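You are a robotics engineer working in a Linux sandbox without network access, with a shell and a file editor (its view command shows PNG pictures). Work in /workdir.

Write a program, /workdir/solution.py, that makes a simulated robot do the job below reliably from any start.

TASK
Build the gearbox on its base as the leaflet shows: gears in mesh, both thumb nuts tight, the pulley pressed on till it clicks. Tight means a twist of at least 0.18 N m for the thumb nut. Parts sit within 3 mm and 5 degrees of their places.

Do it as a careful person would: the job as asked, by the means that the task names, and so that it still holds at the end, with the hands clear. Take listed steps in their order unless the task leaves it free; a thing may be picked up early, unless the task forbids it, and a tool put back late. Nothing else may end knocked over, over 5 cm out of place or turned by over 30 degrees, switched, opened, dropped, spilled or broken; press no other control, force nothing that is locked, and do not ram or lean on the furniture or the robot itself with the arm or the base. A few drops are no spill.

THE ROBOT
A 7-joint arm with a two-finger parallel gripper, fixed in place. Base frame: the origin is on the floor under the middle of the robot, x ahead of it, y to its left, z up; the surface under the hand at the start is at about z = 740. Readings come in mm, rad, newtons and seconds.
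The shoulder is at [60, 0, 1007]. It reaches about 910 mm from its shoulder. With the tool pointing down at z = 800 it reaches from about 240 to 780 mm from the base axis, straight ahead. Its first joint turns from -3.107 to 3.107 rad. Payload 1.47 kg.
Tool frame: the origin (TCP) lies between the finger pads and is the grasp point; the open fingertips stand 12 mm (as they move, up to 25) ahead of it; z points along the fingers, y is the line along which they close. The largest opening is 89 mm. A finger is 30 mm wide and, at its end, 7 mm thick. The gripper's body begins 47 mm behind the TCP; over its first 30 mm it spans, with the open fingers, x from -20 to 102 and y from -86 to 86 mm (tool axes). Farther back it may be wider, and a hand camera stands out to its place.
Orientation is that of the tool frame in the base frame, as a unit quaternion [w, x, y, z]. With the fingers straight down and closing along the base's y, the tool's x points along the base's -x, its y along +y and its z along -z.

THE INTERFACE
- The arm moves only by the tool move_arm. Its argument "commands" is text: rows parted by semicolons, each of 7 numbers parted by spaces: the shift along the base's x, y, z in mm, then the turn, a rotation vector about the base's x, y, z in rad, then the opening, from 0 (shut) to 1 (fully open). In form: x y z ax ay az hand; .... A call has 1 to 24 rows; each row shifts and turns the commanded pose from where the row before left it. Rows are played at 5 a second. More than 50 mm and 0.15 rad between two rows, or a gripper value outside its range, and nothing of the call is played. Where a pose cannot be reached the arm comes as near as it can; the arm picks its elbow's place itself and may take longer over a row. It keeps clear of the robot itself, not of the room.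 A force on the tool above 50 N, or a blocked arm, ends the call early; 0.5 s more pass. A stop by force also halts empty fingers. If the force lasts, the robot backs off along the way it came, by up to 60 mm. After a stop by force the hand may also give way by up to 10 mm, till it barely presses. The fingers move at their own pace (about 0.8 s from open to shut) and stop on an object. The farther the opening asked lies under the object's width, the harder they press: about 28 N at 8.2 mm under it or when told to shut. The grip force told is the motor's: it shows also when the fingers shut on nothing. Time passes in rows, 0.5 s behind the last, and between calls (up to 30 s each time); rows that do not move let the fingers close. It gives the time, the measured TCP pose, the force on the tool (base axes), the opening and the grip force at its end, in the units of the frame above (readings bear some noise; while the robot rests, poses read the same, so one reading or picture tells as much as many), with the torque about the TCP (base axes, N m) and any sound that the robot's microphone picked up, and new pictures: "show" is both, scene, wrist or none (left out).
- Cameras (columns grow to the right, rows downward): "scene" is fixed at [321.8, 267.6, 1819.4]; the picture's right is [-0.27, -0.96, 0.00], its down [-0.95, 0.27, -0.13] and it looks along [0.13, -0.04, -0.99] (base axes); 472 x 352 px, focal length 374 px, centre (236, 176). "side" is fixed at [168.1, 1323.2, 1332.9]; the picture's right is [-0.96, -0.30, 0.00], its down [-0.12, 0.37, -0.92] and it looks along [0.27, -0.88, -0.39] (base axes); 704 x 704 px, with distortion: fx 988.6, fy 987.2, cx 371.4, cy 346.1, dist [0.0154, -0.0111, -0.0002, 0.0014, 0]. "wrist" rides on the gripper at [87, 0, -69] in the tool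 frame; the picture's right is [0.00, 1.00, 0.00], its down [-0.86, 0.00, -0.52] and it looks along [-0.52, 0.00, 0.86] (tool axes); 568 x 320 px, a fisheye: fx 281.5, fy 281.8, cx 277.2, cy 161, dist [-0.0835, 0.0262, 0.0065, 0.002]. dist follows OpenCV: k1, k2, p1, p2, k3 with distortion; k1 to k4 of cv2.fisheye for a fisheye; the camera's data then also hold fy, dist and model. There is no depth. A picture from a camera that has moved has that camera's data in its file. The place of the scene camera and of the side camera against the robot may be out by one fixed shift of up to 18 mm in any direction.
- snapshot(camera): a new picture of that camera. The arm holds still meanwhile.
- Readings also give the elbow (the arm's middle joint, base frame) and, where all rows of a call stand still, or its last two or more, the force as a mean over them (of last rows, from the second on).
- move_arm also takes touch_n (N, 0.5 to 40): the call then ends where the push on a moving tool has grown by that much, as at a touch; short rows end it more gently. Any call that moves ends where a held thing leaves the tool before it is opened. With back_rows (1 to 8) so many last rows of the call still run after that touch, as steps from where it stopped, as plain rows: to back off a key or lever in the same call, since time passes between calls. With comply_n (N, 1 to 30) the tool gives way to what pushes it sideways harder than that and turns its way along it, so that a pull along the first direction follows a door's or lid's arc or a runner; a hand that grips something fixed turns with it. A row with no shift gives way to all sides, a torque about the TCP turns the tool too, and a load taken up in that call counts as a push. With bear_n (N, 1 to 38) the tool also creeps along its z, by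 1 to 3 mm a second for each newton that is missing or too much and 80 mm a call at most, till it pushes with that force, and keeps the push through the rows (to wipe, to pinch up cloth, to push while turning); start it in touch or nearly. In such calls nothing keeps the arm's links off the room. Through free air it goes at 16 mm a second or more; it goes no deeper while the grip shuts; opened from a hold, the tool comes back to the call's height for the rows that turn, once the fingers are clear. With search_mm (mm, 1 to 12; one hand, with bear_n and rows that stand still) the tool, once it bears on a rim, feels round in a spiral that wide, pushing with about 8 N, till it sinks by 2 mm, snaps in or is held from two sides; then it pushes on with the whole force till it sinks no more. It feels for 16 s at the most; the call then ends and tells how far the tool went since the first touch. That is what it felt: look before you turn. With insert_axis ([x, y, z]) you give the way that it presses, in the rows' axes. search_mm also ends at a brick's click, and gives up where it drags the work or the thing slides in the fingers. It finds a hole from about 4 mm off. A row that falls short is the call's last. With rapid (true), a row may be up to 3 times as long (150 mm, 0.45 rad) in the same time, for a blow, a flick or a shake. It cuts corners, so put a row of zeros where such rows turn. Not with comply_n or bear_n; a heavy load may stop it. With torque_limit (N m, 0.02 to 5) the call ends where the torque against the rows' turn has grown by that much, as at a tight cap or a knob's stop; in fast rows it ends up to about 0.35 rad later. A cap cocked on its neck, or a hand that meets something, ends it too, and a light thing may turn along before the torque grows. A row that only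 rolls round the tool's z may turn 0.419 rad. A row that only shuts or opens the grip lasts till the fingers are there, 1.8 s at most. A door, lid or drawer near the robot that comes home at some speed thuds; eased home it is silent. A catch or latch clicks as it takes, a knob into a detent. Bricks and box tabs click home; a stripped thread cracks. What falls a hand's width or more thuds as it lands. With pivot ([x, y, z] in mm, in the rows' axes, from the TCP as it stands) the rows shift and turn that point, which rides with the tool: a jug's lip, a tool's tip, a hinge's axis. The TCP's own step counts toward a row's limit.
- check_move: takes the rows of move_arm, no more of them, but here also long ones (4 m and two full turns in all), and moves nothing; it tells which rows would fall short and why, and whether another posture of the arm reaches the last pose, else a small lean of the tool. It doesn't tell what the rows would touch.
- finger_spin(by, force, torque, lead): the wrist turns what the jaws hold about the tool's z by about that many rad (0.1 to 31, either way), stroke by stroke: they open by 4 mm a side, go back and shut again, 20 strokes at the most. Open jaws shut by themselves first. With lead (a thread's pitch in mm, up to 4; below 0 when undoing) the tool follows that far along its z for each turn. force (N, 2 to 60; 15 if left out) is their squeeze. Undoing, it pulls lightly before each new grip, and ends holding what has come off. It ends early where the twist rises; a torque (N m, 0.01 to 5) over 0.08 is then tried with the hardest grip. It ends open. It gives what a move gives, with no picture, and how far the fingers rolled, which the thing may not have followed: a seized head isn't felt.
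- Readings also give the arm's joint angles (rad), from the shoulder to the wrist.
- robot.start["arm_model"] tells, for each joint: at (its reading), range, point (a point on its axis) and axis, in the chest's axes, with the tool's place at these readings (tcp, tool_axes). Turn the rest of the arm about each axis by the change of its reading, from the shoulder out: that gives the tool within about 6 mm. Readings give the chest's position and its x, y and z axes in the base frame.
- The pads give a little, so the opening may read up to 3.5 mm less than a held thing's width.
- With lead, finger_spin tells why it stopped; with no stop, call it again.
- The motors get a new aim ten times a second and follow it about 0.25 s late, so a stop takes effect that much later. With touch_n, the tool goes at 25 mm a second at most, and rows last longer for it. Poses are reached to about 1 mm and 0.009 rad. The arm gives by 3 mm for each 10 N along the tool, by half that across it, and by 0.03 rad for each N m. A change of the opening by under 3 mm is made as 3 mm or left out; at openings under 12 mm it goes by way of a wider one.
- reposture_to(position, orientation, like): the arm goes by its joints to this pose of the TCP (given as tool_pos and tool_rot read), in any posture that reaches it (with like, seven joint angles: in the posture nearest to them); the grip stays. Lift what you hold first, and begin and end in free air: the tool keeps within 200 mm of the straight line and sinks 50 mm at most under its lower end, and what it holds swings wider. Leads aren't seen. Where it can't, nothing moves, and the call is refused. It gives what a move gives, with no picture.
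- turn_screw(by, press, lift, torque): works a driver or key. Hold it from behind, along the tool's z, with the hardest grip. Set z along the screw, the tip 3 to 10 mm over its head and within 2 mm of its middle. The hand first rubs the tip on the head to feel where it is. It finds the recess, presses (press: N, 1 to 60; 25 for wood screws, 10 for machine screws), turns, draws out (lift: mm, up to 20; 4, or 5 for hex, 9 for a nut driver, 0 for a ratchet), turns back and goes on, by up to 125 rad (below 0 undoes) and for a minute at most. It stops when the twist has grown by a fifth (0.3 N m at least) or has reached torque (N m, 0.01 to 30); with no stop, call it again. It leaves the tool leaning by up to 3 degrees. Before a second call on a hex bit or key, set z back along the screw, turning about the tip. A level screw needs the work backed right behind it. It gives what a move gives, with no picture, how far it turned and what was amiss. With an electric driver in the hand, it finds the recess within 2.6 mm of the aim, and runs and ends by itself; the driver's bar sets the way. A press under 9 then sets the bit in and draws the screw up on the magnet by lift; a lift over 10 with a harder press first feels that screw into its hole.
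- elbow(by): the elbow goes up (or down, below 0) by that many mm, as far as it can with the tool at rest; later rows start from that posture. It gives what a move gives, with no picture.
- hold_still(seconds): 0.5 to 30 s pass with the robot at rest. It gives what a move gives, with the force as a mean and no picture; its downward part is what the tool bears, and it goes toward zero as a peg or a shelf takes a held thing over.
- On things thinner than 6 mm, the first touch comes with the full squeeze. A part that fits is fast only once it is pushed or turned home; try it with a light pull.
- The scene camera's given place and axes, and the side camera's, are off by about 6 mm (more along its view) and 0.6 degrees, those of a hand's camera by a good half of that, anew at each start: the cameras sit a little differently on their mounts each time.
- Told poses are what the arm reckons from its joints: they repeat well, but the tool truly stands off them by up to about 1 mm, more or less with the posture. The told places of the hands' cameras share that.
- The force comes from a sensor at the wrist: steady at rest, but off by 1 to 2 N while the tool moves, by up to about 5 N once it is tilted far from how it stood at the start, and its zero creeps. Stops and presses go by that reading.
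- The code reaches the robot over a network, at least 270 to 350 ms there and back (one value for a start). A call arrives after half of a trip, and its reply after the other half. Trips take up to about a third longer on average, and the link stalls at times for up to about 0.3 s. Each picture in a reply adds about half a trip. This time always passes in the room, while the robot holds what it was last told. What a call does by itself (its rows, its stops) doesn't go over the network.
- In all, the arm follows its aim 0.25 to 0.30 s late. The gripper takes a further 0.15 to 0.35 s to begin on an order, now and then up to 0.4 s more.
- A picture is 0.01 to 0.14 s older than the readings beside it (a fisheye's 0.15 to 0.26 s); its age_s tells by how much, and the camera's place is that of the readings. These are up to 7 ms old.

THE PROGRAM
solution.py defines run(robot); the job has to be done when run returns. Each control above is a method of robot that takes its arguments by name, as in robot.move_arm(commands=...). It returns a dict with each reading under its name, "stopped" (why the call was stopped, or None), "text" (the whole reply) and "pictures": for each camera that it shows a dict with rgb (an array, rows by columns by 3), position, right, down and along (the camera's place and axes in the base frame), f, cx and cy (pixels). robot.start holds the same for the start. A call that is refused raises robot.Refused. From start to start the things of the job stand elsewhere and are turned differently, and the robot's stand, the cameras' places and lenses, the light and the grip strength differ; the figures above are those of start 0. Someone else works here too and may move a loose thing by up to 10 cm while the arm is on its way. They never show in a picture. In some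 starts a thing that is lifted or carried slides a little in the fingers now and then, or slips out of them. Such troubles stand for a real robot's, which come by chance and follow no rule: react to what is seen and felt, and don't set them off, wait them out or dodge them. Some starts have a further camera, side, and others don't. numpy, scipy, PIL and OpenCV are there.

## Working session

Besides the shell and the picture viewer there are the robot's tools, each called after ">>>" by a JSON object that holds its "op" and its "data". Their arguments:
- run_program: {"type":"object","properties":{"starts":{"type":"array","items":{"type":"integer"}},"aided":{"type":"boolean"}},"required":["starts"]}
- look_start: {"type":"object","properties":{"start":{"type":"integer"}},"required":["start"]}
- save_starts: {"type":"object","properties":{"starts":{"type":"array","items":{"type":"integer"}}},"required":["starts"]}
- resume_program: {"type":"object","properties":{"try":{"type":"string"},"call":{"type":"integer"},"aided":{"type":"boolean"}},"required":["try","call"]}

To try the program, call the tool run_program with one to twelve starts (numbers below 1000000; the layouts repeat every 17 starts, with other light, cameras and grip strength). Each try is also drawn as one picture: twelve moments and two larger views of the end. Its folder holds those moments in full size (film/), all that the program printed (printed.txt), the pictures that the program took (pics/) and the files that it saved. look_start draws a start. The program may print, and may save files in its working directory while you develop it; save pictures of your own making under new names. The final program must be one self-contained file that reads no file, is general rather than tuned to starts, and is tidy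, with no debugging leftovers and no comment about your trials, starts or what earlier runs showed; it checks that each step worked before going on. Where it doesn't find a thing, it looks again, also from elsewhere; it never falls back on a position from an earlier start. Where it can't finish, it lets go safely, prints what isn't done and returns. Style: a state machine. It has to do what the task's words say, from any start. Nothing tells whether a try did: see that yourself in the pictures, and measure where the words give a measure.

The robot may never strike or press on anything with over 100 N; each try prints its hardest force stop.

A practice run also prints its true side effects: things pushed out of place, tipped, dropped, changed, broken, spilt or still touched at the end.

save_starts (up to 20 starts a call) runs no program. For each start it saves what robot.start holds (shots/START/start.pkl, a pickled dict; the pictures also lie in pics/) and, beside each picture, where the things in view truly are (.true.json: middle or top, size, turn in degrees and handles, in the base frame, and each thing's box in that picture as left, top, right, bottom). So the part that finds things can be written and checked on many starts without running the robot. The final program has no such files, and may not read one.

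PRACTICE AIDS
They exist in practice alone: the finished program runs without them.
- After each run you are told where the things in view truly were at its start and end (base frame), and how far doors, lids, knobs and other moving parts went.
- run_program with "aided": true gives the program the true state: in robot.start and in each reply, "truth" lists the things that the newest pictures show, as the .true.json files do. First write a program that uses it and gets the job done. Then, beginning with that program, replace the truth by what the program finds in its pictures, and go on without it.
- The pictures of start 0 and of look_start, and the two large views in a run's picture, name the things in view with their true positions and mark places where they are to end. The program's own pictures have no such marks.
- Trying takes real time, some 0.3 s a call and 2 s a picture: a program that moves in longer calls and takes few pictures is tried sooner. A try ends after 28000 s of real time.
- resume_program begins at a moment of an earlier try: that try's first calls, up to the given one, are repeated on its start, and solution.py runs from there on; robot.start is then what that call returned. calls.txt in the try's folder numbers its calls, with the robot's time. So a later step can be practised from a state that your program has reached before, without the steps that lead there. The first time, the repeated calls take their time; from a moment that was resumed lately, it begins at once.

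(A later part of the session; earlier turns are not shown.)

```bash
cd /workdir && cat src/p7_build.py
```

```text
# ---------------------------------------------------------------- the state machine

OVERVIEWS = ((470, 50), (450, -200), (430, 280))
CALIBRATION_POSES = ((0, -60, 100, 90, 35), (-10, -25, 95, 125, 0), (25, 10, 115, 65, -15), (-10, 0, 95, 0, 0),
                     (25, -10, 115, -65, -15), (-10, 25, 95, -115, 0), (0, 60, 100, -90, 35))  # from the base; heading, pitch
SURVEY_SHIFTS = ((0, 0, 0), (30, 35, 0), (-15, -35, 0))
CLEAR_Z = TABLE_Z + 108  # above every part
TIGHT, THREAD_PITCH = 0.18, 1.25
MAX_ATTEMPTS = MAX_HOPS = 14
HOPS = sorted((1.7 * vec(i + j / 2, 0.87 * j, 0) for i, j in grid(range(-6, 7), range(-6, 7))), key=lambda hop: norm(hop * (1, 2, 0)))


class State(Enum):
    CALIBRATE = auto()
    SURVEY = auto()
    SEARCH = auto()
    CHOOSE = auto()
    MEASURE = auto()
    APPROACH = auto()
    GRASP = auto()
    CARRY = auto()
    SET_DOWN = auto()
    ALIGN = auto()
    INSERT = auto()
    HOP = auto()
    MESH = auto()
    RELEASE = auto()
    VERIFY = auto()
    INSPECT = auto()
    SPIN = auto()
    TIGHTEN = auto()
    PRESS = auto()
    ADVANCE = auto()
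    RECOVER = auto()
    FINISH = auto()
    END = auto()


class Builder:
    """Each state is a method of the same name that does its work and names the next state."""

    def __init__(self, robot):
        self.robot, self.arm = robot, Arm(robot)
        self.todo, self.flaws = list(STEPS), []
        self.bench = self.terrain = self.wood = None
        self.plan = self.grip = self.place = self.last_seen = self.mate_phase = None
        self.views, self.snags = [], []
        self.attempts = self.surveys = self.hops = 0
        self.offset, self.turn, self.lift, self.tare = ORIGIN, 0.0, 0.0, ORIGIN
        self.felt_seated, self.spun = False, 0.0

    def run(self):
        state, troubles = State.CALIBRATE, 0
        while state is not State.END:
            try:
                state = getattr(self, state.name.lower())()
            except Dropped:
                state = State.RECOVER
            except (Bumped, self.robot.Refused):
                troubles += 1
                state = State.RECOVER if troubles < MAX_ATTEMPTS else State.FINISH
        undone = self.flaws + [f"{step.kind.name} not fitted" for step in self.todo]
        print("Not done: " + ", ".join(undone) if undone else "The gearbox is built.")

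    @property
    def step(self):
        return self.todo[0]

    @property
    def kinds_due(self):
        return [step.kind for step in self.todo]

    @property
    def kind(self):
        return self.plan.part.kind

    def seat_at(self, height):
        return self.bench.base @ Frame(vec(0, self.step.y, height))

    def retry(self, state):
        self.attempts += 1
        return state if self.attempts <= MAX_ATTEMPTS else State.FINISH

    # ------------------------------------------------------------ getting about and looking

    def travel(self, goal, then=(), **options):
        """Goes to the goal over everything in between, a held part no higher than it has to be."""
        cloud = [BODY, finger_points(round(self.arm.opening))] + ([self.grip.held.out(self.kind.skin)] if self.grip else [])
        all_known = len(self.bench.loose) + 1 >= len(self.todo)
        floor = TABLE_Z if self.grip and all_known else CLEAR_Z
        return self.arm.move(*way_over(self.terrain, self.arm, goal, np.vstack(cloud), floor), *then, step=32, **options)

    def untwist(self, leeway=0.0):
        """The elbow wanders as the arm goes about; it is brought back before a joint runs out."""
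        if self.arm.is_twisted(leeway):
            self.travel(Frame(vec(*OVERVIEWS[0], TABLE_Z + 220), tool_axes(0, 25 * DEG)))
            self.arm.straighten()

    def view(self):
        return name_colours(self.arm.view(), self.wood)

    def look_down(self, spots, heading=None):
        views = []
        for spot in spots:
            self.untwist(leeway=1.1)
            self.travel(viewpoint(self.terrain, spot, self.arm.heading if heading is None else heading), look=True)
            views.append(self.view())
        return views

    def back_off(self, look=False):
        """Rises straight up with the fingers as they are, and opens them once they are clear."""
        arm = self.arm
        arm.move(arm.aim.moved(UP * max(10, CLEAR_Z - arm.pose.out(finger_points(round(arm.opening)))[:, 2].min())), step=15)
        arm.move(grip=FULL_OPENING, look=look)

    def let_go(self, opening):
        self.grip = self.arm.load_width = None
        self.arm.move(grip=opening)

    def refit_base(self, views):
        """Follows the base, which is not fixed to the bench."""
        bench = self.bench
        near, far = (fit_pose(bench.gearbox, bench.base, views, SLIDING, blurs) for blurs in (FROM_NEAR, FROM_AFAR))
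        base, score = far if far[1] > 1.15 * near[1] else near
        if score < FAINT and (rough := find_base(views)):
            base, score = fit_pose(bench.gearbox, Frame(vec(*rough.p[:2], base.p[2]), rough.R), views, SLIDING, FROM_AFAR)
        if score > FAINT:
            bench.base = base

    # ------------------------------------------------------------ finding things

    def calibrate(self):
        """Finds the base, then the camera's true seat on the hand, then the deck's height by touch."""
        arm = self.arm
        for x, y in OVERVIEWS:
            arm.move(Frame(vec(x, y, TABLE_Z + 280), tool_axes(0, 25 * DEG)), grip=FULL_OPENING)
            arm.straighten()
            arm.move(look=True)
            self.wood = wood_colour([arm.view()])
            base = find_base([self.view()])
            if base is None:
                continue
            views = []
            for *offset, heading, pitch in CALIBRATION_POSES:
                arm.move(Frame(base.p + offset, tool_axes(heading * DEG, pitch * DEG)), look=True)
                views.append(arm.view())
            base, mount, score = calibrate(views, base)
            if score > 0.4:
                error = self.touch_deck(base)
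                arm.mount = mount.moved(-UP * error)
                self.bench = Bench(Frame(base.p + UP * error, rot(UP * base.yaw)))
                self.terrain = self.bench.terrain()
                return State.SURVEY
        return State.FINISH

    def touch_deck(self, base):
        """How much higher the fingertips find the deck than the camera did."""
        arm = self.arm
        touch = Frame(base.p + UP * tip_reach(32), tool_axes(base.yaw - math.pi / 2))
        arm.move(touch.moved(UP * 80), touch.moved(UP * 5), grip=32)
        arm.move(touch.moved(UP * -4), step=0.6, touch_n=3)
        error = np.clip(arm.pose.p[2] - touch.p[2], -2, 2)
        self.back_off()
        return error

    def survey(self):
        """Looks over the whole bench, each time from somewhat different places and for fainter signs."""
        self.surveys += 1
        if self.surveys > len(SURVEY_SHIFTS):
            return State.FINISH
        rows = [(-115, y, 0) for y in range(-400, 401, 100)] + [(45, y, 0) for y in range(350, -351, -100)]
        views = self.look_down(self.bench.base.p + rows + SURVEY_SHIFTS[self.surveys - 1], math.pi / 2)
        if not self.bench.boards:
            self.bench.chart(views)
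        self.bench.take_stock(views, self.kinds_due, self.bench.base.p, 330, 560, LIKELY - 0.04 * (self.surveys - 1))
        self.terrain = self.bench.terrain()
        return State.CHOOSE

    def search(self):
        """Looks around the place where a part was last seen."""
        self.terrain = self.bench.terrain()
        views = self.look_down(self.last_seen + 80 * compass(np.arange(5) * 0.4 * math.pi + self.attempts))
        self.bench.take_stock(views, self.kinds_due, self.last_seen, 150, 150, PROBABLE)
        self.terrain = self.bench.terrain()
        return State.SURVEY if self.kind in self.bench.missing(self.kinds_due) and self.surveys < len(SURVEY_SHIFTS) else State.CHOOSE

    # ------------------------------------------------------------ picking a part up

    def goals(self, part):
        """Where the part may go: to its seat if it is due, else to a spot on the bench."""
        step, seats = self.step, []
        if part.kind is step.kind:
            drop = max(0.5, min((step.mouth, *step.ledges)) - step.seat - 4.5)
            seats = [Goal(way, 25 * DEG, drop=drop, final=True) for way in both_ways(part.kind, self.seat_at(step.seat))]
        return seats + resting_goals(part, self.bench.roomy_spots(self.terrain))

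    def plan_for(self, part):
        return plan_transfer(part, self.goals(part), self.bench.terrain(without=part), self.snags)

    def best_plan(self):
        """The handiest of the parts that lie on the gearbox, else of those that are due, else of their neighbours."""
        bench = self.bench
        strays = [part for part in bench.loose if bench.over_base(part.skin, 5)]
        for wanted in filter(None, (strays, [part for part in bench.loose if part.kind is self.step.kind])):
            neighbours = sorted((part for part in bench.loose if part not in wanted), key=lambda part: norm(part.skin - wanted[0].centre).min())
            for parts in [wanted] + [[part] for part in neighbours[:3] if norm(part.skin - wanted[0].centre).min() < 80]:
                plans = list(filter(None, (self.plan_for(part) for part in parts if not bench.is_covered(part))))
                if plans:
                    return min(plans, key=lambda plan: plan.cost - 2 * plan.part.score)
        return None

    def choose(self):
        self.terrain = self.bench.terrain()
        self.untwist()
        plan = self.best_plan()
        if plan is None:
            return State.SURVEY
        self.plan = plan
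        if self.step.mate or self.attempts:
            self.look_at_gearbox()
        return self.retry(State.MEASURE)

    def look_at_gearbox(self):
        """Notes where the base stands and how the teeth stand that the next gear has to mesh with."""
        mates = [part for part in self.bench.built if part.kind is self.step.mate]
        views = self.look_down((mates[0].pose if mates else self.bench.base).out([(-12, 0, 0), (12, 0, 0)]))
        self.refit_base(views)
        for mate in (part for part in self.bench.built if part.kind is self.step.mate):
            self.mate_phase = tooth_phase([band for band in mate.kind.bands if band.teeth][-1], mate.pose, views)

    def measure(self):
        """Looks at the part from above: it may have been moved."""
        part, heading = self.plan.part, heading_of(self.plan.pick.tool)
        self.last_seen = part.centre
        self.views = self.look_down(part.centre + 45 * compass(heading + vec(-1, 1) * math.pi / 2), heading)
        if part.pose.tilt > 0.01:
            self.views += self.look_down([part.centre + 85 * compass(heading)], heading)
        self.bench.loose.remove(part)
        part = find_again(part, self.views)
        if part is None:
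            return State.SEARCH
        if self.is_seated(part):
            return self.after_seating(part)
        self.bench.loose.append(part)
        plan = self.plan_for(part)
        self.plan = plan or self.plan
        return State.APPROACH if plan else State.CHOOSE

    def approach(self):
        """Comes close, ready to grip, and measures the part once more."""
        part, pick = self.plan.part, self.plan.pick
        self.terrain = self.bench.terrain()
        hover = pick.tool.moved(-pick.tool.axis * (tip_reach(pick.opening) + 14 - pick.tool.into(part.skin)[:, 2].min()))
        hover = hover.moved(UP * max(0, -headroom(self.terrain, hover.p, hover.R, pick.opening, 1)))
        self.travel(hover.moved(UP * max(0, CLEAR_Z + 35 - hover.p[2])), [hover], grip=pick.opening, look=True)
        view = self.view()
        view.hide([solid for other in self.bench.in_front_of(part, view) for solid in other.solids], grow=2)
        closer = best_of(refine(part.kind, part.pose, self.views + [view], blurs) for blurs in (FROM_NEAR, FROM_AFAR))
        if closer.score < 0.7 * part.score or norm(closer.centre - part.centre) > 4:
            self.snags.append(pick.tool)
            self.back_off()
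            return self.retry(State.MEASURE)
        shift = Frame(closer.centre, swing(part.pose.axis, closer.pose.axis * np.sign(closer.pose.axis @ part.pose.axis)))
        pick.tool = (closer.pose @ part.pose.inverse() if part.kind is PLATE else shift @ Frame(-part.centre)) @ pick.tool
        return State.GRASP

    def grasp(self):
        arm, plan = self.arm, self.plan
        tool = plan.pick.tool
        self.bench.loose.remove(plan.part)
        lined_up = tool.moved(tool.axis * tool.into(arm.aim.p)[2])
        if not arm.move(lined_up, tool.moved(-tool.axis * 4), tool.moved(-tool.axis * 2), tool, touch_n=4):
            arm.move(tool, step=1, touch_n=3)
        if norm(arm.pose.p - tool.p) < 2.5:
            arm.move(grip=0)
            held = plan.grip.held.moved(arm.pose.into(tool.p) * (1, 0, 1))
            if abs(arm.opening - plan.grip.width) < 2.5 and self.lift_free(Grip(held, plan.grip.width)):
                return State.CARRY
            self.let_go(plan.pick.opening)
        self.snags.append(tool)
        self.back_off()
        return State.SEARCH

    def lift_free(self, grip):
        """Lifts the gripped part a little; one that holds fast is put back."""
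        arm = self.arm
        start, tare = arm.aim, arm.force[2]
        self.grip, self.hops, arm.load_width = grip, 0, arm.opening
        self.terrain = self.bench.terrain()
        if not arm.move(start.moved(UP * 16), step=8, touch_n=9):
            stuck = arm.force[2] < tare - 8
            arm.move(start.moved(UP * (0 if stuck else 16)), step=8)
            return not stuck
        return True

    def carry(self):
        """Brings the part over its seat or, if the grip does not allow that, over a free spot."""
        self.place = best_place(self.kind, self.grip, self.goals(self.plan.part), self.terrain)
        if self.place is None:
            return State.RECOVER
        load, final = (self.place.tool @ self.grip.held).out(self.kind.skin), self.place.goal.final
        height = max(-self.terrain.gaps(load, 1).min(), final * (self.step.mouth - self.step.seat))
        self.travel(self.place.tool.moved(UP * (height + 12)), look=final)
        return State.ALIGN if final else State.SET_DOWN

    def set_down(self):
        arm, place = self.arm, self.place
        arm.move(place.tool.moved(UP * -4), step=1.5, touch_n=3)
        pose = arm.pose @ self.grip.held
        self.let_go(place.opening + 4)
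        self.back_off()
        self.bench.loose.append(Part(self.kind, pose, LIKELY))
        return State.CHOOSE

    # ------------------------------------------------------------ putting it in

    def align(self):
        """Looks whether the part has slid down in the fingers, and where the base now stands."""
        view, kind = self.view(), self.kind
        expected, sag = view.tool @ self.grip.held, -unit(UP + view.tool.R @ self.plan.pick.tool.R[2])
        fits = [fit_part(kind, expected.moved(slide * sag), [view], freedoms([5 * sag, view.tool.R[:, 1]])) for slide in (0, 3, 6, 9)]
        seen = best_of(fits) if best_of(fits).score > max(0.3, 1.25 * fits[0].score) else fits[0]
        slide = (seen.centre - expected.out(kind.middle)) @ sag
        if slide > 1.5:
            self.grip.held = view.tool.inverse() @ expected.moved(slide * sag)
        self.offset, self.turn, self.lift, self.tare = ORIGIN, 0.0, 0.0, self.arm.force
        if self.step.mate:
            phase = tooth_phase(kind.bands[0], seen.pose, [view]) + wrap(heading_of(self.place.tool) - heading_of(view.tool))
            towards, teeth = self.bench.base.yaw - math.pi / 2, kind.bands[0].teeth
            self.turn = wrap(math.pi - 12 * (self.mate_phase - towards) - teeth * (phase - towards - math.pi)) / teeth
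        view.hide(seen.solids, grow=4)
        self.refit_base([view])
        if kind is PLATE:
            self.turn = wrap(self.bench.base.yaw - (self.place.tool @ self.grip.held).yaw, math.pi)
        return State.INSERT

    def tool_at(self, height):
        """The tool pose that has the part upright over its seat, with its foot at this height."""
        load = self.place.tool @ self.grip.held
        upright = swing(load.axis, self.place.goal.pose.axis) @ load.R
        middle = self.seat_at(height).out(self.kind.middle) + self.offset
        return Frame(middle, rot(UP * self.turn) @ upright) @ Frame(-self.kind.middle) @ self.grip.held.inverse()

    def height(self):
        return self.arm.pose.p[2] - self.tool_at(0).p[2]

    def lower(self, goal, push):
        """Lifts the part if it has caught, then lowers it till it is stopped, slowly wherever it may catch."""
        heights, catches = [self.height() + self.lift] * 2, vec(self.step.mouth, self.step.seat, *self.step.ledges)
        while heights[-1] > goal:
            heights.append(max(goal, heights[-1] - np.clip(abs(catches - heights[-1]).min() - 2, 0.7, 40)))
        self.arm.move(self.arm.aim.moved(UP * self.lift), *map(self.tool_at, heights), touch_n=push)
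        self.lift = 0.0
        return heights[0] - self.height()

    def insert(self):
        """Lowers the part onto its seat, giving way to what pushes it sideways."""
        step = self.step
        goal = step.seat + self.place.drop
        for push in (3, 4, 5, 7, 9):
            progress = self.lower(goal - 0.3, push)
            height, sideways = self.height(), (self.arm.force - self.tare) * (1, 1, 0)
            self.felt_seated = height < goal + 1.5
            if self.felt_seated:
                return State.RELEASE
            if any(abs(height - ledge) < 1.5 for ledge in step.ledges):
                return State.MESH
            if norm(sideways) < 1 and progress < 0.5 and (height > step.mouth - 1 or push > 4):
                break
            self.offset = self.offset + 0.15 * sideways
        if height < min((step.mouth, *step.ledges)) - 2 and height < max(goal + 5, step.mouth - 10):
            return State.RELEASE
        return State.MESH if step.ledges and height < step.mouth - 10 else State.HOP

    def hop(self):
        """The part has met a rim: tries again a little to the side."""
        self.hops += 1
        self.offset, self.lift = rot(UP * self.arm.heading) @ HOPS[self.hops], 3.0
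        return State.INSERT if self.hops <= MAX_HOPS else State.RECOVER

    def mesh(self):
        """Turns a gear on: pressed lightly on the hexagon till its flats drop in, or lifted off the other gear's teeth."""
        self.hops += 1
        height, pitch = self.height(), 2 * math.pi / self.kind.bands[0].teeth
        if self.kind is OUTPUT_GEAR and self.hops % 4:
            first = self.turn + pitch * round(2.5 - self.turn / pitch)
            poses = [self.tool_at(height + 3)]
            for self.turn, rise in [(first, 3)] + [(first - pitch * n / 4, -0.9) for n in range(21)]:
                poses.append(self.tool_at(height + rise))
            self.arm.move(*poses)
        else:
            self.turn, self.lift = self.turn + 0.38 * pitch * (1 if self.turn < 2 * pitch else -9.5), 1.2
        return State.INSERT if self.hops <= MAX_HOPS else State.RECOVER

    def release(self):
        self.let_go(self.place.opening)
        self.back_off(look=self.felt_seated)
        return State.VERIFY if self.felt_seated else State.INSPECT

    def fits_over_seat(self, views):
        step = self.step
        return [fit_part(step.kind, self.seat_at(height), views, RISING) for height in np.arange(step.home, step.mouth + 3, 3)]

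    def verify(self):
        """Looks whether a part that was felt going in does sit at its seat."""
        fits = self.fits_over_seat([self.view()])
        seated, best = best_of(filter(self.is_seated, fits)), best_of(fits)
        if seated and seated.score > FAINT and (seated.score > 0.8 * best.score or norm(seated.centre - best.centre) < 2.5):
            return self.after_seating(seated)
        return State.INSPECT

    def inspect(self):
        """Looks at the seat from three sides; a part that is cocked or caught higher up counts as loose again."""
        bench, seat = self.bench, self.seat_at(self.step.seat)
        self.terrain, self.last_seen = bench.terrain(), seat.p
        views = self.look_down(seat.out(70 * compass(vec(60, 180, 300) * DEG)))
        self.refit_base(views)
        part = self.part_over_seat(views)
        if self.is_seated(part) and part.score > (FAINT if self.felt_seated else LIKELY):
            return self.after_seating(part)
        if part.score < PROBABLE:
            return State.SEARCH
        bench.loose.append(part)
        return State.CHOOSE

    def part_over_seat(self, views):
        """The best account of what is at the seat; a shaft has to show beyond its bearing, whose rings look like a collar."""
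        kind, fits = self.step.kind, self.fits_over_seat(views)
        guess = best_of(fits).pose
        fits += [refine(kind, guess.moved(UP * rise, 5 * DEG * lean), views, FROM_AFAR) for rise in (0, 7) for lean in (ORIGIN, X, -X, Y, -Y)]
        caught = None if kind is PLATE else fit_any_way(kind, guess.out(kind.heart), views, guess.p[2] - vec(0, 5))
        seated, best = best_of(filter(self.is_seated, fits)), best_of(fits + [caught])
        part = seated if seated and seated.score > 0.82 * best.score else best
        if is_slender(kind) and not kind.bore:
            for view in views:
                view.hide([self.seat_at(self.step.mouth).out(circle(BEARING.radius, 0)[0])], grow=1)
            part.score = fit_part(kind, part.pose, views, RISING).score
        return part

    def is_seated(self, part):
        x, y, z = self.seat_at(0).into(part.pose.p)
        return part.kind is self.step.kind and part.pose.tilt < 0.15 and math.hypot(x, y) < 3 and self.step.home - 3 < z < self.step.seat + 2.5

    def after_seating(self, part):
        if part.kind is NUT:
            return State.TIGHTEN if self.spun and self.bench.base.into(part.pose.p)[2] < self.step.home + 2.5 else State.SPIN
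        return State.PRESS if part.kind is PULLEY and not self.has_clicked() else State.ADVANCE

    # ------------------------------------------------------------ driving it home

    def over_seat(self, tips, opening):
        """The tool straight down over this step's seat, with the fingertips at this height."""
        return Frame(self.seat_at(tips + tip_reach(opening)).p, tool_axes(self.bench.base.yaw + math.pi / 2))

    def reach_nut(self, sinking=0.0):
        """Puts the open fingers around the nut, so high that they still pass over the bearing beside it after sinking that far."""
        around = self.over_seat(self.step.home + 8.5 + sinking, 28)
        if norm(self.arm.pose.p - around.p) > 10 or self.arm.opening > 40:
            self.travel(around.moved(UP * 25), grip=36)
        return self.arm.move(around, step=4, touch_n=5) or self.arm.move(around, step=1, touch_n=5)

    def spin(self):
        """Runs the nut down its thread; one that has bound too early is cocked and is run back first."""
        arm = self.arm
        if self.spun and self.reach_nut():
            arm.adopt(self.robot.finger_spin(by=-min(self.spun + math.pi, 31), force=28))
            arm.move(grip=36)
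        self.spun = 0.0
        while self.spun < 20 * math.pi and self.reach_nut(2 * THREAD_PITCH):
            arm.adopt(self.robot.finger_spin(by=4 * math.pi, force=25, torque=0.25, lead=THREAD_PITCH))
            self.spun += max(arm.reply["fingers rolled"], 1.0)
            if arm.reply["stopped"]:
                break
        self.back_off(look=True)
        return self.retry(State.VERIFY)

    def tighten(self):
        """Twists the nut with the hardest grip till the fingers slip, and reads the twist that it has taken."""
        arm, twists, self.spun = self.arm, [0.0, 0.0], 0.0
        while len(twists) < 30 and twists[-2] < TIGHT + 0.015 and self.reach_nut():
            zero = arm.twist
            arm.move(grip=0)
            for angle in [90] + [4] * 9:
                arm.move(arm.aim.moved(turn=UP * -angle * DEG))
                twists = sorted(twists + [arm.twist - zero])
                if twists[-2] > TIGHT + 0.03:
                    break
            arm.move(grip=36)
        self.back_off()
        if twists[-2] < TIGHT and self.attempts < 6:
            return self.retry(State.VERIFY)
        if twists[-2] < TIGHT:
            self.flaws.append(f"thumb nut twisted with {twists[-2]:.2f} N m only")
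        return State.ADVANCE

    def press(self):
        """Presses the pulley down with the fingertips on both sides of the shaft till it clicks."""
        arm = self.arm
        on_top = self.over_seat(self.step.seat + PULLEY.height, 14)
        self.travel(on_top.moved(UP * 15), grip=14)
        arm.move(on_top.moved(UP * -1), step=1.5, touch_n=3)
        for push in (14, 20, 26, 32, 38):
            if not self.has_clicked():
                arm.move(rest=8, bear_n=push)
        arm.resync()
        self.back_off(look=True)
        return self.retry(State.VERIFY)

    def has_clicked(self):
        return any("snap" in sound or "click" in sound for sound in self.arm.sounds)

    def advance(self):
        step = self.todo.pop(0)
        self.bench.gearbox.parts.append(Part(step.kind, Frame(vec(0, step.y, step.home))))
        self.attempts = self.surveys = 0
        self.snags, self.spun, self.arm.sounds = [], 0.0, []
        return State.CHOOSE if self.todo else State.FINISH

    # ------------------------------------------------------------ trouble and the end

    def recover(self):
        """Gets the hand empty and clear; a part that it still holds is laid on the bench."""
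        arm, grip = self.arm, self.grip
        if self.plan is None:
            arm.move(arm.aim.moved(UP * max(1, TABLE_Z + 250 - arm.aim.p[2])))
            arm.straighten()
            return State.CALIBRATE
        if grip and arm.opening > arm.load_width - 3:
            self.place = best_place(self.kind, grip, [goal for goal in self.goals(self.plan.part) if not goal.final], self.terrain)
            self.place = self.place or self.plan.pick
            self.untwist(leeway=1.1)
            self.travel(self.place.tool.moved(UP * 20))
            return State.SET_DOWN
        self.last_seen, self.felt_seated = (arm.pose @ grip.held).out(self.kind.middle) if grip else arm.pose.p, False
        if grip:
            self.lower_if_caught()
        at_seat = self.kind is self.step.kind and norm((self.last_seen - self.seat_at(0).p)[:2]) < 10
        self.let_go(min(arm.opening + 8, FULL_OPENING))
        self.back_off()
        return State.INSPECT if at_seat else State.SEARCH

    def lower_if_caught(self):
        """A part that has slipped may still hang in the fingers by a thinner section; it is lowered till it touches."""
        arm = self.arm
        arm.load_width = None
        arm.move(grip=0)
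        if arm.opening > 4:
            room = headroom(self.terrain, arm.aim.p, arm.aim.R, round(arm.opening) + 8, 2)
            arm.move(arm.aim.moved(UP * -max(room, 0)), step=4, touch_n=4)

    def finish(self):
        with contextlib.suppress(Bumped, self.robot.Refused):
            self.let_go(min(self.arm.opening + 8, FULL_OPENING))
            self.arm.move(self.arm.aim.moved(UP * 80))
        return State.END


def run(robot):
    Builder(robot).run()
```

```bash
cd /workdir && cat src/p2_shapes.py src/p4_bench.py; cat dev/lie0.py; cat dev/drops.py
```

```text
# ---------------------------------------------------------------- the parts of the kit

HOLE_PITCH = 38.45
STUD_Y = 80.0
STUD_TOP = 63.3
BASE_HEIGHT = 22.0
BOARD_HEIGHT = 11.0
LEAFLET_SLOPE = 62 * DEG


@dataclass(frozen=True)
class Band:
    """A cylindrical section of a part. Teeth stand on it from `root` out to `radius`."""
    radius: float
    low: float
    high: float
    painted: bool = True
    teeth: int = 0
    root: float = 0.0


class Turned:
    """A round part, as a stack of bands along z from its foot."""

    def __init__(self, name, colour, bands, bore=0.0, rings=(), either_way=False, clarity=1.0):
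        self.name, self.colour, self.bands = name, colour, bands
        self.bore, self.either_way, self.clarity = bore, either_way, clarity
        self.height, self.radius = bands[-1].high, max(b.radius for b in bands)
        self.middle = vec(0, 0, self.height / 2)
        painted = [b for b in bands if b.painted]
        areas = [b.radius * (b.high - b.low) for b in painted]
        self.heart = UP * np.average([(b.low + b.high) / 2 for b in painted], weights=areas)
        self.paint_radius = max(6.0, np.average([b.radius for b in painted], weights=areas))
        marks = [(bore, h) for h in (0, self.height) if bore] + list(rings)
        self.rims = {side_on: joined([circle(*mark) for mark in marks] + [
            circle(b.root if b.teeth and not side_on else b.radius - 0.1, h) for b in bands for h in (b.low, b.high)]) for side_on in (False, True)}
        self.solids = [cylinder(b.radius, b.low, b.high) for b in bands]
        self.paint = [cylinder((b.radius + (b.root or b.radius)) / 2, b.low, b.high) for b in painted]
        self.unpainted = [solid for solid, b in zip(self.solids, bands) if not b.painted] + [circle(*ring)[0] for ring in rings]
        self.skin = np.vstack([circle(r, h, spacing=3)[0] for b in bands for r, h in
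                               [(b.radius, h) for h in np.linspace(b.low, b.high, 2 + int((b.high - b.low) / 6))]
                               + [(r, b.high) for r in np.arange(b.radius - 6, 3, -6)]])

    def outline(self, eye):
        """The edges that show from this place; teeth give a clean outline only from the side."""
        distance = norm(eye[:2])
        side_on = bool(distance > 1.7 * abs(eye[2] - self.heart[2]))
        edges = [self.rims[side_on]]
        for band in self.bands:
            if distance > band.radius + 1 and band.high - band.low > 3 and (side_on or not band.teeth):
                for side in (-1, 1):
                    flank = band.radius * compass(bearing_of(eye) + side * math.acos(band.radius / distance))
                    edges.append(segment(flank + UP * band.low, flank + UP * band.high, 2 * norm(eye) / distance))
        points, tangents = joined(edges)
        shown = ~self.hides(points, eye)
        return points[shown], tangents[shown]

    def hides(self, points, eye):
        ray = eye - points
        nearest = -np.sum(points[:, :2] * ray[:, :2], 1) / (np.sum(ray[:, :2] ** 2, 1) + 1e-9)
        hidden = np.zeros(len(points), bool)
        for band in self.bands:
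            a, b = ((h - points[:, 2]) / (ray[:, 2] + 1e-9) for h in (band.low + 0.05, band.high - 0.05))
            enter, leave = np.maximum(np.minimum(a, b), 0), np.minimum(np.maximum(a, b), 1)
            closest = points[:, :2] + np.clip(nearest, enter, leave)[:, None] * ray[:, :2]
            hidden |= (enter < leave) & (norm(closest) < band.radius - 0.25)
        return hidden


HOLES = [cylinder(12, -6, 6, (0, y * HOLE_PITCH)) for y in (-1, 0, 1)]


class Plate:
    """The bearing plate, lengthwise along y."""
    name, colour, either_way = "bearing plate", "blue", True
    height, radius, bore, clarity = 6.0, 96.0, 0.0, 1.0
    middle = heart = vec(0, 0, 3)
    bands, unpainted = [Band(28, 0, 6)], []
    solids = paint = [np.vstack([cylinder(8, 0, 6, (x, y)) for x in (-20, 20) for y in (-85, 85)])]
    skin = grid(np.linspace(-28, 28, 11), np.linspace(-93, 93, 38), (0, 6))
    face = joined([circle(11.93, 0, (0, y * HOLE_PITCH)) for y in (-1, 0, 1)] + [circle(5.05, 0, (0, y * STUD_Y)) for y in (-1, 1)]
                  + rectangle(-28, 28, -92.8, 92.8, 0, corner=9))

    def outline(self, eye):
        return self.face[0] + UP * (5.8 if eye[2] > 3 else 0.2), self.face[1]

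    def hides(self, points, eye):
        reach = (3 - points[:, 2:]) / (eye[2] - points[:, 2:])
        crossing = points + (eye - points) * reach
        return (reach[:, 0] > 0) & (abs(crossing[:, 0]) < 30) & (abs(crossing[:, 1]) < 95)


def shaft(length, middle, painted=False):
    """The bands of an 8 mm shaft with chamfered ends around its middle bands."""
    return [Band(3, 0, 1.5, painted), Band(4, 1.5, middle[0].low, painted), *middle,
            Band(4, middle[-1].high, length - 1.5, painted), Band(3, length - 1.5, length, painted)]


BEARING = Turned("flange bearing", "red", [Band(11, 0, 5), Band(14, 5, 13)], 4.5, [(r, 13.2) for r in (6.3, 9.2, 11.05)])
PINION = Turned("pinion shaft", "gold", shaft(78, [Band(13.7, 14, 24.8, teeth=12, root=9.6), Band(6, 24.8, 51, False)]), clarity=0.65)
PLAIN_SHAFT = Turned("plain shaft", "steel", shaft(70, [Band(7, 12, 13.8)], True), clarity=0.85)
HEX_SHAFT = Turned("hex shaft", "black", shaft(84, [Band(8.5, 12, 13.8), Band(5.5, 13.8, 39.7)], True), clarity=0.8)
WIDE_SPACER = Turned("wide spacer", "green", [Band(9, 0, 12)], 7.0, either_way=True)
NARROW_SPACER = Turned("narrow spacer", "gold", [Band(7, 0, 12)], 4.3, either_way=True)
DOUBLE_GEAR = Turned("double gear", "white", [Band(28, 0, 10, teeth=26, root=23.1), Band(14, 10, 24, teeth=12, root=9.1)], 4.2, clarity=0.7)
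OUTPUT_GEAR = Turned("output gear", "orange", [Band(28, 0, 10, teeth=26, root=23.1), Band(11, 10, 24)], 5.8, clarity=0.7)
STANDOFF = Turned("long standoff", "steel", [Band(7, 0, 48)], 4.3, either_way=True)
NUT = Turned("thumb nut", "gold", [Band(8.5, 0, 5), Band(14.1, 5, 15)], 4.45)
PULLEY = Turned("pulley", "black", [Band(16, 0, 15)], 4.6, either_way=True)
PLATE = Plate()


@dataclass(frozen=True)
class Step:
    """One step of the leaflet. Heights are those of the part's foot over the deck."""
    kind: object
    y: float
    seat: float
    mouth: float  # where it enters its hole or meets its shaft
    ledges: tuple = ()  # where flats or teeth have to line up
    mate: object = None  # the gear that it meshes with
    drive: float = 0.0  # how far it is screwed or pressed on from its seat

    @property
    def home(self):
        return self.seat - self.drive


MOTOR, MIDDLE, WHEEL = HOLE_PITCH, 0.0, -HOLE_PITCH
STEPS = [
    *(Step(BEARING, y, -5, 0) for y in (MOTOR, MIDDLE, WHEEL)),
    Step(PINION, MOTOR, -4, 8), Step(PLAIN_SHAFT, MIDDLE, -4, 8), Step(HEX_SHAFT, WHEEL, -4, 8),
    Step(WIDE_SPACER, WHEEL, 10, 80), Step(DOUBLE_GEAR, MIDDLE, 10, 66, (20,), PINION),
    Step(NARROW_SPACER, MIDDLE, 34, 66), Step(OUTPUT_GEAR, WHEEL, 22, 80, (36, 34), DOUBLE_GEAR),
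    *(Step(STANDOFF, y, 0, STUD_TOP) for y in (STUD_Y, -STUD_Y)),
    Step(PLATE, MIDDLE, 48, STUD_TOP),
    Step(BEARING, MOTOR, 49, 74), Step(BEARING, MIDDLE, 49, 66), Step(BEARING, WHEEL, 49, 80),
    *(Step(NUT, y, 61, STUD_TOP, drive=7) for y in (STUD_Y, -STUD_Y)),
    Step(PULLEY, WHEEL, 64.2, 80, drive=1.5),
]


@dataclass(eq=False)
class Part:
    kind: object
    pose: Frame
    score: float = 1.0

    @property
    def centre(self):
        return self.pose.out(self.kind.middle)

    @property
    def skin(self):
        return self.pose.out(self.kind.skin)

    @property
    def solids(self):
        return [self.pose.out(solid) for solid in self.kind.solids]

    def contains(self, point):
        x, y, z = self.pose.into(point)
        if self.kind is PLATE:
            return abs(x) < 28 and abs(y) < 93 and 0 < z < 6
        return any(math.hypot(x, y) < b.radius + 2 and b.low - 2 < z < b.high + 2 for b in self.kind.bands)


class Gearbox:
    """The base with the parts built on it so far; x runs away from the label, y towards MOTOR."""
    middle = ORIGIN
    deck = joined([circle(11.93, 0, (0, y * HOLE_PITCH)) for y in (-1, 0, 1)] + rectangle(-28, 28, -92.8, 92.8, 0, corner=9))
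    label = joined(rectangle(-43, -30.66, -100.1, 100.1, -11.7, spacing=1.5))
    bare = ([grid((-45, 45), (-105, 105), (-BASE_HEIGHT, -11.5)), grid((-28, 28), (-93, 93), (-12, 0))]
            + [cylinder(4, 0, STUD_TOP, (0, y)) for y in (-STUD_Y, STUD_Y)])
    coloured = [(bare[1], "blue"), (grid((-45, -28), (-105, 105), (-22, -9)), "gold"), (grid((28, 45), (-105, 105), (-22, -12)), "steel"),
                *((solid, "steel") for solid in bare[2:] + [grid((-45, 45), (y - 6, y + 6), (-22, -12)) for y in (-99, 99)])]

    def __init__(self):
        self.parts = []

    @property
    def solids(self):
        return self.bare + [solid for part in self.parts for solid in part.solids]

    def outline(self, eye):
        points, tangents = self.label
        crossing = points + (eye - points) * (-points[:, 2:] / (eye[2] - points[:, 2:]))
        shown = (abs(crossing[:, 0]) > 29.5) | (abs(crossing[:, 1]) > 95)
        edges = [self.deck, (points[shown], tangents[shown])]
        for part in self.parts:
            points, tangents = joined(edges)
            shown = ~part.kind.hides(points - part.pose.p, eye - part.pose.p)
            edges = [(points[shown], tangents[shown])]
            if part.kind in (BEARING, PLATE):
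                points, tangents = part.kind.outline(eye - part.pose.p)
                edges.append((points[::3] + part.pose.p, tangents[::3]))
        return joined(edges)


class Board:
    """One of the two boards that the parts are laid out on: one has a rack, the other rails and pegs."""
    middle = ORIGIN
    face = joined(rectangle(-120, 120, -100, 100, 0, spacing=6))
    slab = grid((-120, 120), (-100, 100), (-BOARD_HEIGHT, 0))
    rack = [grid((77, 107), (-92.5, 92.5), (0, 12.5))]
    rack_holes, standoff_pegs = grid([92], (-60, 0, 60), [1]), grid([92], (72, 24), [0])
    rails = [grid((-15, 55), (y - 5, y + 5), (0, 10)) for y in (-58, 58)]
    pegs = [(Turned("peg", "bench", [Band(radius, 0, height)]), Frame(vec(92, y, 0)))
            for y, radius, height in ((72, 3.7, 15), (24, 3.7, 15), (-24, 3.4, 9), (-72, 5.5, 9))]

    def outline(self, eye):
        return self.face


BOARD = Board()


# ---------------------------------------------------------------- what is known of the bench

class Terrain:
    """The height of everything on the bench, also grown sideways by several margins."""

    def __init__(self, area, ground, solids):
        self.area, self.heights = area, np.full(area.shape, TABLE_Z, np.float32)
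        for solid in sorted(solids, key=lambda points: points[:, 2].max()):
            area.cover(self.heights, solid, solid[:, 2].max())
        self.heights = np.maximum(self.heights, ground)
        self.grown = {}

    def gaps(self, points, margin):
        """How far each point is above the highest thing within `margin` of it."""
        if margin not in self.grown:
            self.grown[margin] = cv2.dilate(self.heights, disc(margin))
        return points[..., 2] - self.area.read(self.grown[margin], points)


class Bench:
    """The gearbox, the loose parts and the things that the hand has to keep off."""

    def __init__(self, base):
        self.base, self.gearbox = base, Gearbox()
        self.loose = []
        self.area = Map(base.p, 420, 700, 1.0)
        self.ground = np.full(self.area.shape, TABLE_Z, np.float32)
        self.boards, self.hints, self.cloths, self.leaflet = [], [], [], None

    @property
    def built(self):
        return [Part(part.kind, self.base @ part.pose) for part in self.gearbox.parts]

    def terrain(self, without=None):
        solids = self.boards + self.cloths + [self.base.out(solid) for solid in self.gearbox.solids]
        return Terrain(self.area, self.ground, solids + [s for part in self.loose if part is not without for s in part.solids])

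    def over_base(self, points, margin):
        return np.any(np.all(abs(self.base.into(points))[..., :2] < vec(28, 93) + margin, -1))

    def levels_at(self, spot):
        """The heights that a part may rest at: the gearbox has ledges all the way up."""
        return np.r_[LEVELS, self.base.p[2] + np.arange(9, 82, 9)] if self.over_base(spot, 25) else LEVELS

    def is_covered(self, part):
        top = part.skin[:, 2].max()
        return any(np.any((norm((other.skin - part.centre)[:, :2]) < min(part.kind.radius, 28)) & (other.skin[:, 2] > top - 2))
                   for other in self.loose if other is not part and other.centre[2] > part.centre[2])

    def in_front_of(self, part, view):
        """The parts that stand on the line of sight to this one."""
        sight = part.centre + np.outer(np.arange(10, 100, 3), unit(view.camera.p - part.centre))
        return [other for other in self.loose + self.built if other is not part and norm(other.skin[:, None] - sight).min() < 5]

    def roomy_spots(self, terrain):
        """Two spots of bare bench amid the kit that have much room around them."""
        amid = np.zeros(self.area.shape, np.uint8)
        self.area.cover(amid, np.vstack(self.boards + [part.skin for part in self.loose] + [self.base.out(circle(110, 0)[0])]), 1)
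        room = amid * cv2.distanceTransform((terrain.heights < TABLE_Z + 1).view(np.uint8), cv2.DIST_L2, 3)
        cells = grid(np.arange(-200, 151, 10), np.arange(-400, 401, 10), [0]) + (*self.base.p[:2], TABLE_Z)
        merit = np.minimum(self.area.read(room, cells), 70) - 0.1 * norm(cells - self.base.out((-60, 0, 0)))
        first = cells[merit.argmax()]
        return first, cells[np.argmax(merit - 100 * (norm(cells - first) < 60))]

    def chart(self, views):
        """Finds the boards, the leaflet and the cloths in views of the whole bench."""
        self.chart_boards(views)
        self.chart_leaflet(views)
        area = Map(self.base.p, 420, 700, 4.0)
        cloth = area.share(views, "red", TABLE_Z) + area.share(views, "teal", TABLE_Z) > 0.4
        cloth = cv2.morphologyEx(cloth.astype(np.uint8), cv2.MORPH_CLOSE, disc(2))
        self.cloths = [np.vstack([np.c_[patch[:, 0, ::-1] * area.cell + area.corner, np.full(len(patch), TABLE_Z + z)] for z in (0, 40)])
                       for patch in patches_of(cv2.dilate(cv2.erode(cloth, disc(7)), disc(9)))]

    def chart_leaflet(self, views):
        """The leaflet stands behind the base and leans back."""
        area = Map(self.base.p + 200 * X, 200, 400, 4.0)
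        paper = area.share(views, "steel", TABLE_Z) - area.share(views, "bench", TABLE_Z)
        pose, contrast = area.match([(paper, 0, 60, -210, 210)], np.arange(-30, 30, 1.0) * DEG, TABLE_Z)
        if contrast > 0.25:
            self.leaflet = pose
            x, y, _ = pose.into(self.area.at(TABLE_Z)).T
            self.ground.flat = TABLE_Z + np.clip(2 * (x + 20), 0, 285) * (abs(y) < 220)

    def chart_boards(self, views):
        self.boards, self.hints = [], []
        area = Map(self.base.p, 250, 560, 4.0)
        brown, brown_higher = (area.share(views, "board", TABLE_Z + z) - area.share(views, "bench", TABLE_Z + z) for z in (BOARD_HEIGHT, 23))
        for _ in range(2):
            pose, contrast = area.match([(brown, -120, 120, -100, 100)], np.arange(-45, 45, 2) * DEG, TABLE_Z + BOARD_HEIGHT)
            if contrast < 0.6:
                return
            near, shifts = nearest_views(views, pose.p, 6), grid(np.arange(-40, 41, 2), np.arange(-40, 41, 2), [0])
            pose, _ = max((sweep(BOARD, pose.moved(turn=UP * turn * DEG), near, shifts) for turn in range(-5, 6)), key=lambda fit: fit[1])
            pose, _ = fit_pose(BOARD, pose, near, SLIDING)
            area.cover(brown, pose.out(BOARD.slab * 1.1), -1)
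            racked = area.read(brown_higher, pose.out(grid((85, 99), np.arange(-80, 81, 5), [0]))).mean() < 0.1
            self.boards += [pose.out(solid) for solid in [BOARD.slab] + (BOARD.rack if racked else BOARD.rails)]
            for peg, place in () if racked else BOARD.pegs:
                found, _ = sweep(peg, pose @ place, best_views(views, pose.out(place.p)), shifts[norm(shifts) < 25] / 2)
                self.boards += Part(peg, found).solids
            self.hints += list(pose.out(BOARD.rack_holes if racked else BOARD.standoff_pegs))

    def explain_known(self, views, parts):
        for solid, colour in self.gearbox.coloured:
            explain(views, [self.base.out(solid)], colour)
        for part in parts + self.built:
            explain(views, part.solids, part.kind.colour, small=part.kind.radius < 20)
        explain(views, [pose.out(hole) for pose in [self.base] + [p.pose for p in parts if p.kind is PLATE] for hole in HOLES], "black")
        explain(views, self.cloths, "green")
        if self.leaflet:
            tiles = grid(np.arange(0, 300, 50), np.arange(-212, 212, 53), [0])
            explain(views, [self.leaflet.out((tile + grid((0, 50), (0, 53), [0])) @ rot(Y * LEAFLET_SLOPE)) for tile in tiles], "green")

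    def missing(self, kinds):
        return list((Counter(kinds) - Counter(part.kind for part in self.loose)).elements())

    def take_stock(self, views, kinds, centre, half_x, half_y, least):
        """Checks the loose parts around the centre and looks for those of `kinds` that are missing."""
        for part in [part for part in self.loose if np.all(abs(part.centre - centre)[:2] < (half_x - 15, half_y - 15))]:
            if refine(part.kind, part.pose, best_views(views, part.centre)).score < max(LIKELY, 0.7 * part.score):
                self.loose.remove(part)
        self.explain_known(views, self.loose)
        area, hints = Map(centre, half_x, half_y, 3.0), [hint for hint in self.hints if not any(part.contains(hint) for part in self.loose)]
        clear = self.area.read(self.ground, area.xy) < TABLE_Z + 20
        self.loose += find_parts(views, area, clear, self.missing(kinds), hints, self.levels_at, least)
from load import *
from multiprocessing import Pool
def job(a):
    n,st,call,kn,T=a;kind=BYNAME[kn]
    L=loadlog(n,st);S=snaps(n,st);k=at(S,call,'choose');B=bench_at(L,S,k);del L
    B.loose=[p for p in B.loose if p.kind is not kind];t=B.terrain();step=STEPS[S[k]['step']]
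    drop=max(0.5,min((step.mouth,*step.ledges))-step.seat-4.5)
    seats=[Goal(B.base@Frame(vec(0,step.y,step.seat)),25*DEG,drop=drop,final=True)]
    o=f'{kn} base {B.base.p}\n'
    for spot in B.roomy_spots(t):
        o+=f' {spot-B.base.p}';t0=time.time()
        for d in range(0,360,45):   # direction the foot points to
            R=swing(UP,-math.sin(T*DEG)*compass(d*DEG)+math.cos(T*DEG)*UP)
            pose=Frame(spot-(R@kind.middle)*(1,1,0)-UP*(kind.skin@R[2]).min(),R)
            p=plan_transfer(Part(kind,pose),seats,t,[])
            o+=f' {d}:'+(f'c{p.cost:.1f}/w{p.grip.width:.0f}/t{180-p.pick.tool.tilt/DEG:.0f}+{180-p.place.tool.tilt/DEG:.0f}' if p else '-')
        o+=f' {time.time()-t0:.0f}s\n'
    return o
if __name__=='__main__':
    for r in Pool(2).imap(job,[(27,185,104,'pinion shaft',100),(27,186,187,'hex shaft',94),(27,177,175,'plain shaft',93)]): print(r,end='')


import random as _random
_carry, _dropped, _rng = Builder.carry, set(), _random.Random()
DROP_SHARE, DROP_STEPS = 0.6, range(19)


def _drop_carry(b):
    n = len(STEPS) - len(b.todo)
    if not _dropped:
        _rng.seed(repr(b.bench.base.p))
    if n not in _dropped and n in DROP_STEPS and (_rng.random() < DROP_SHARE or n in (3, 4, 5)):
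        def move_arm(commands, **kw):
            del b.robot.move_arm
            rows = [r.split() for r in commands.split(";")]
            rows += [["0"] * 7] * 2
            k = _rng.randrange(0, len(rows) - 2)
            for r in rows[k:]:
                r[6] = f"{(b.arm.opening + 3.5) / 88.8:.3f}"
            b.robot.move_arm(commands="; ".join(" ".join(r) for r in rows[:min(24, k + 3)]))
            return dict(b.robot.move_arm(commands="0 0 0 0 0 0 0"), stopped="INJECTED: the held thing left the tool")
        b.robot.move_arm = move_arm
    _dropped.add(n)
    return _carry(b)


Builder.carry = _drop_carry
Builder.spin = lambda b: State.ADVANCE
```

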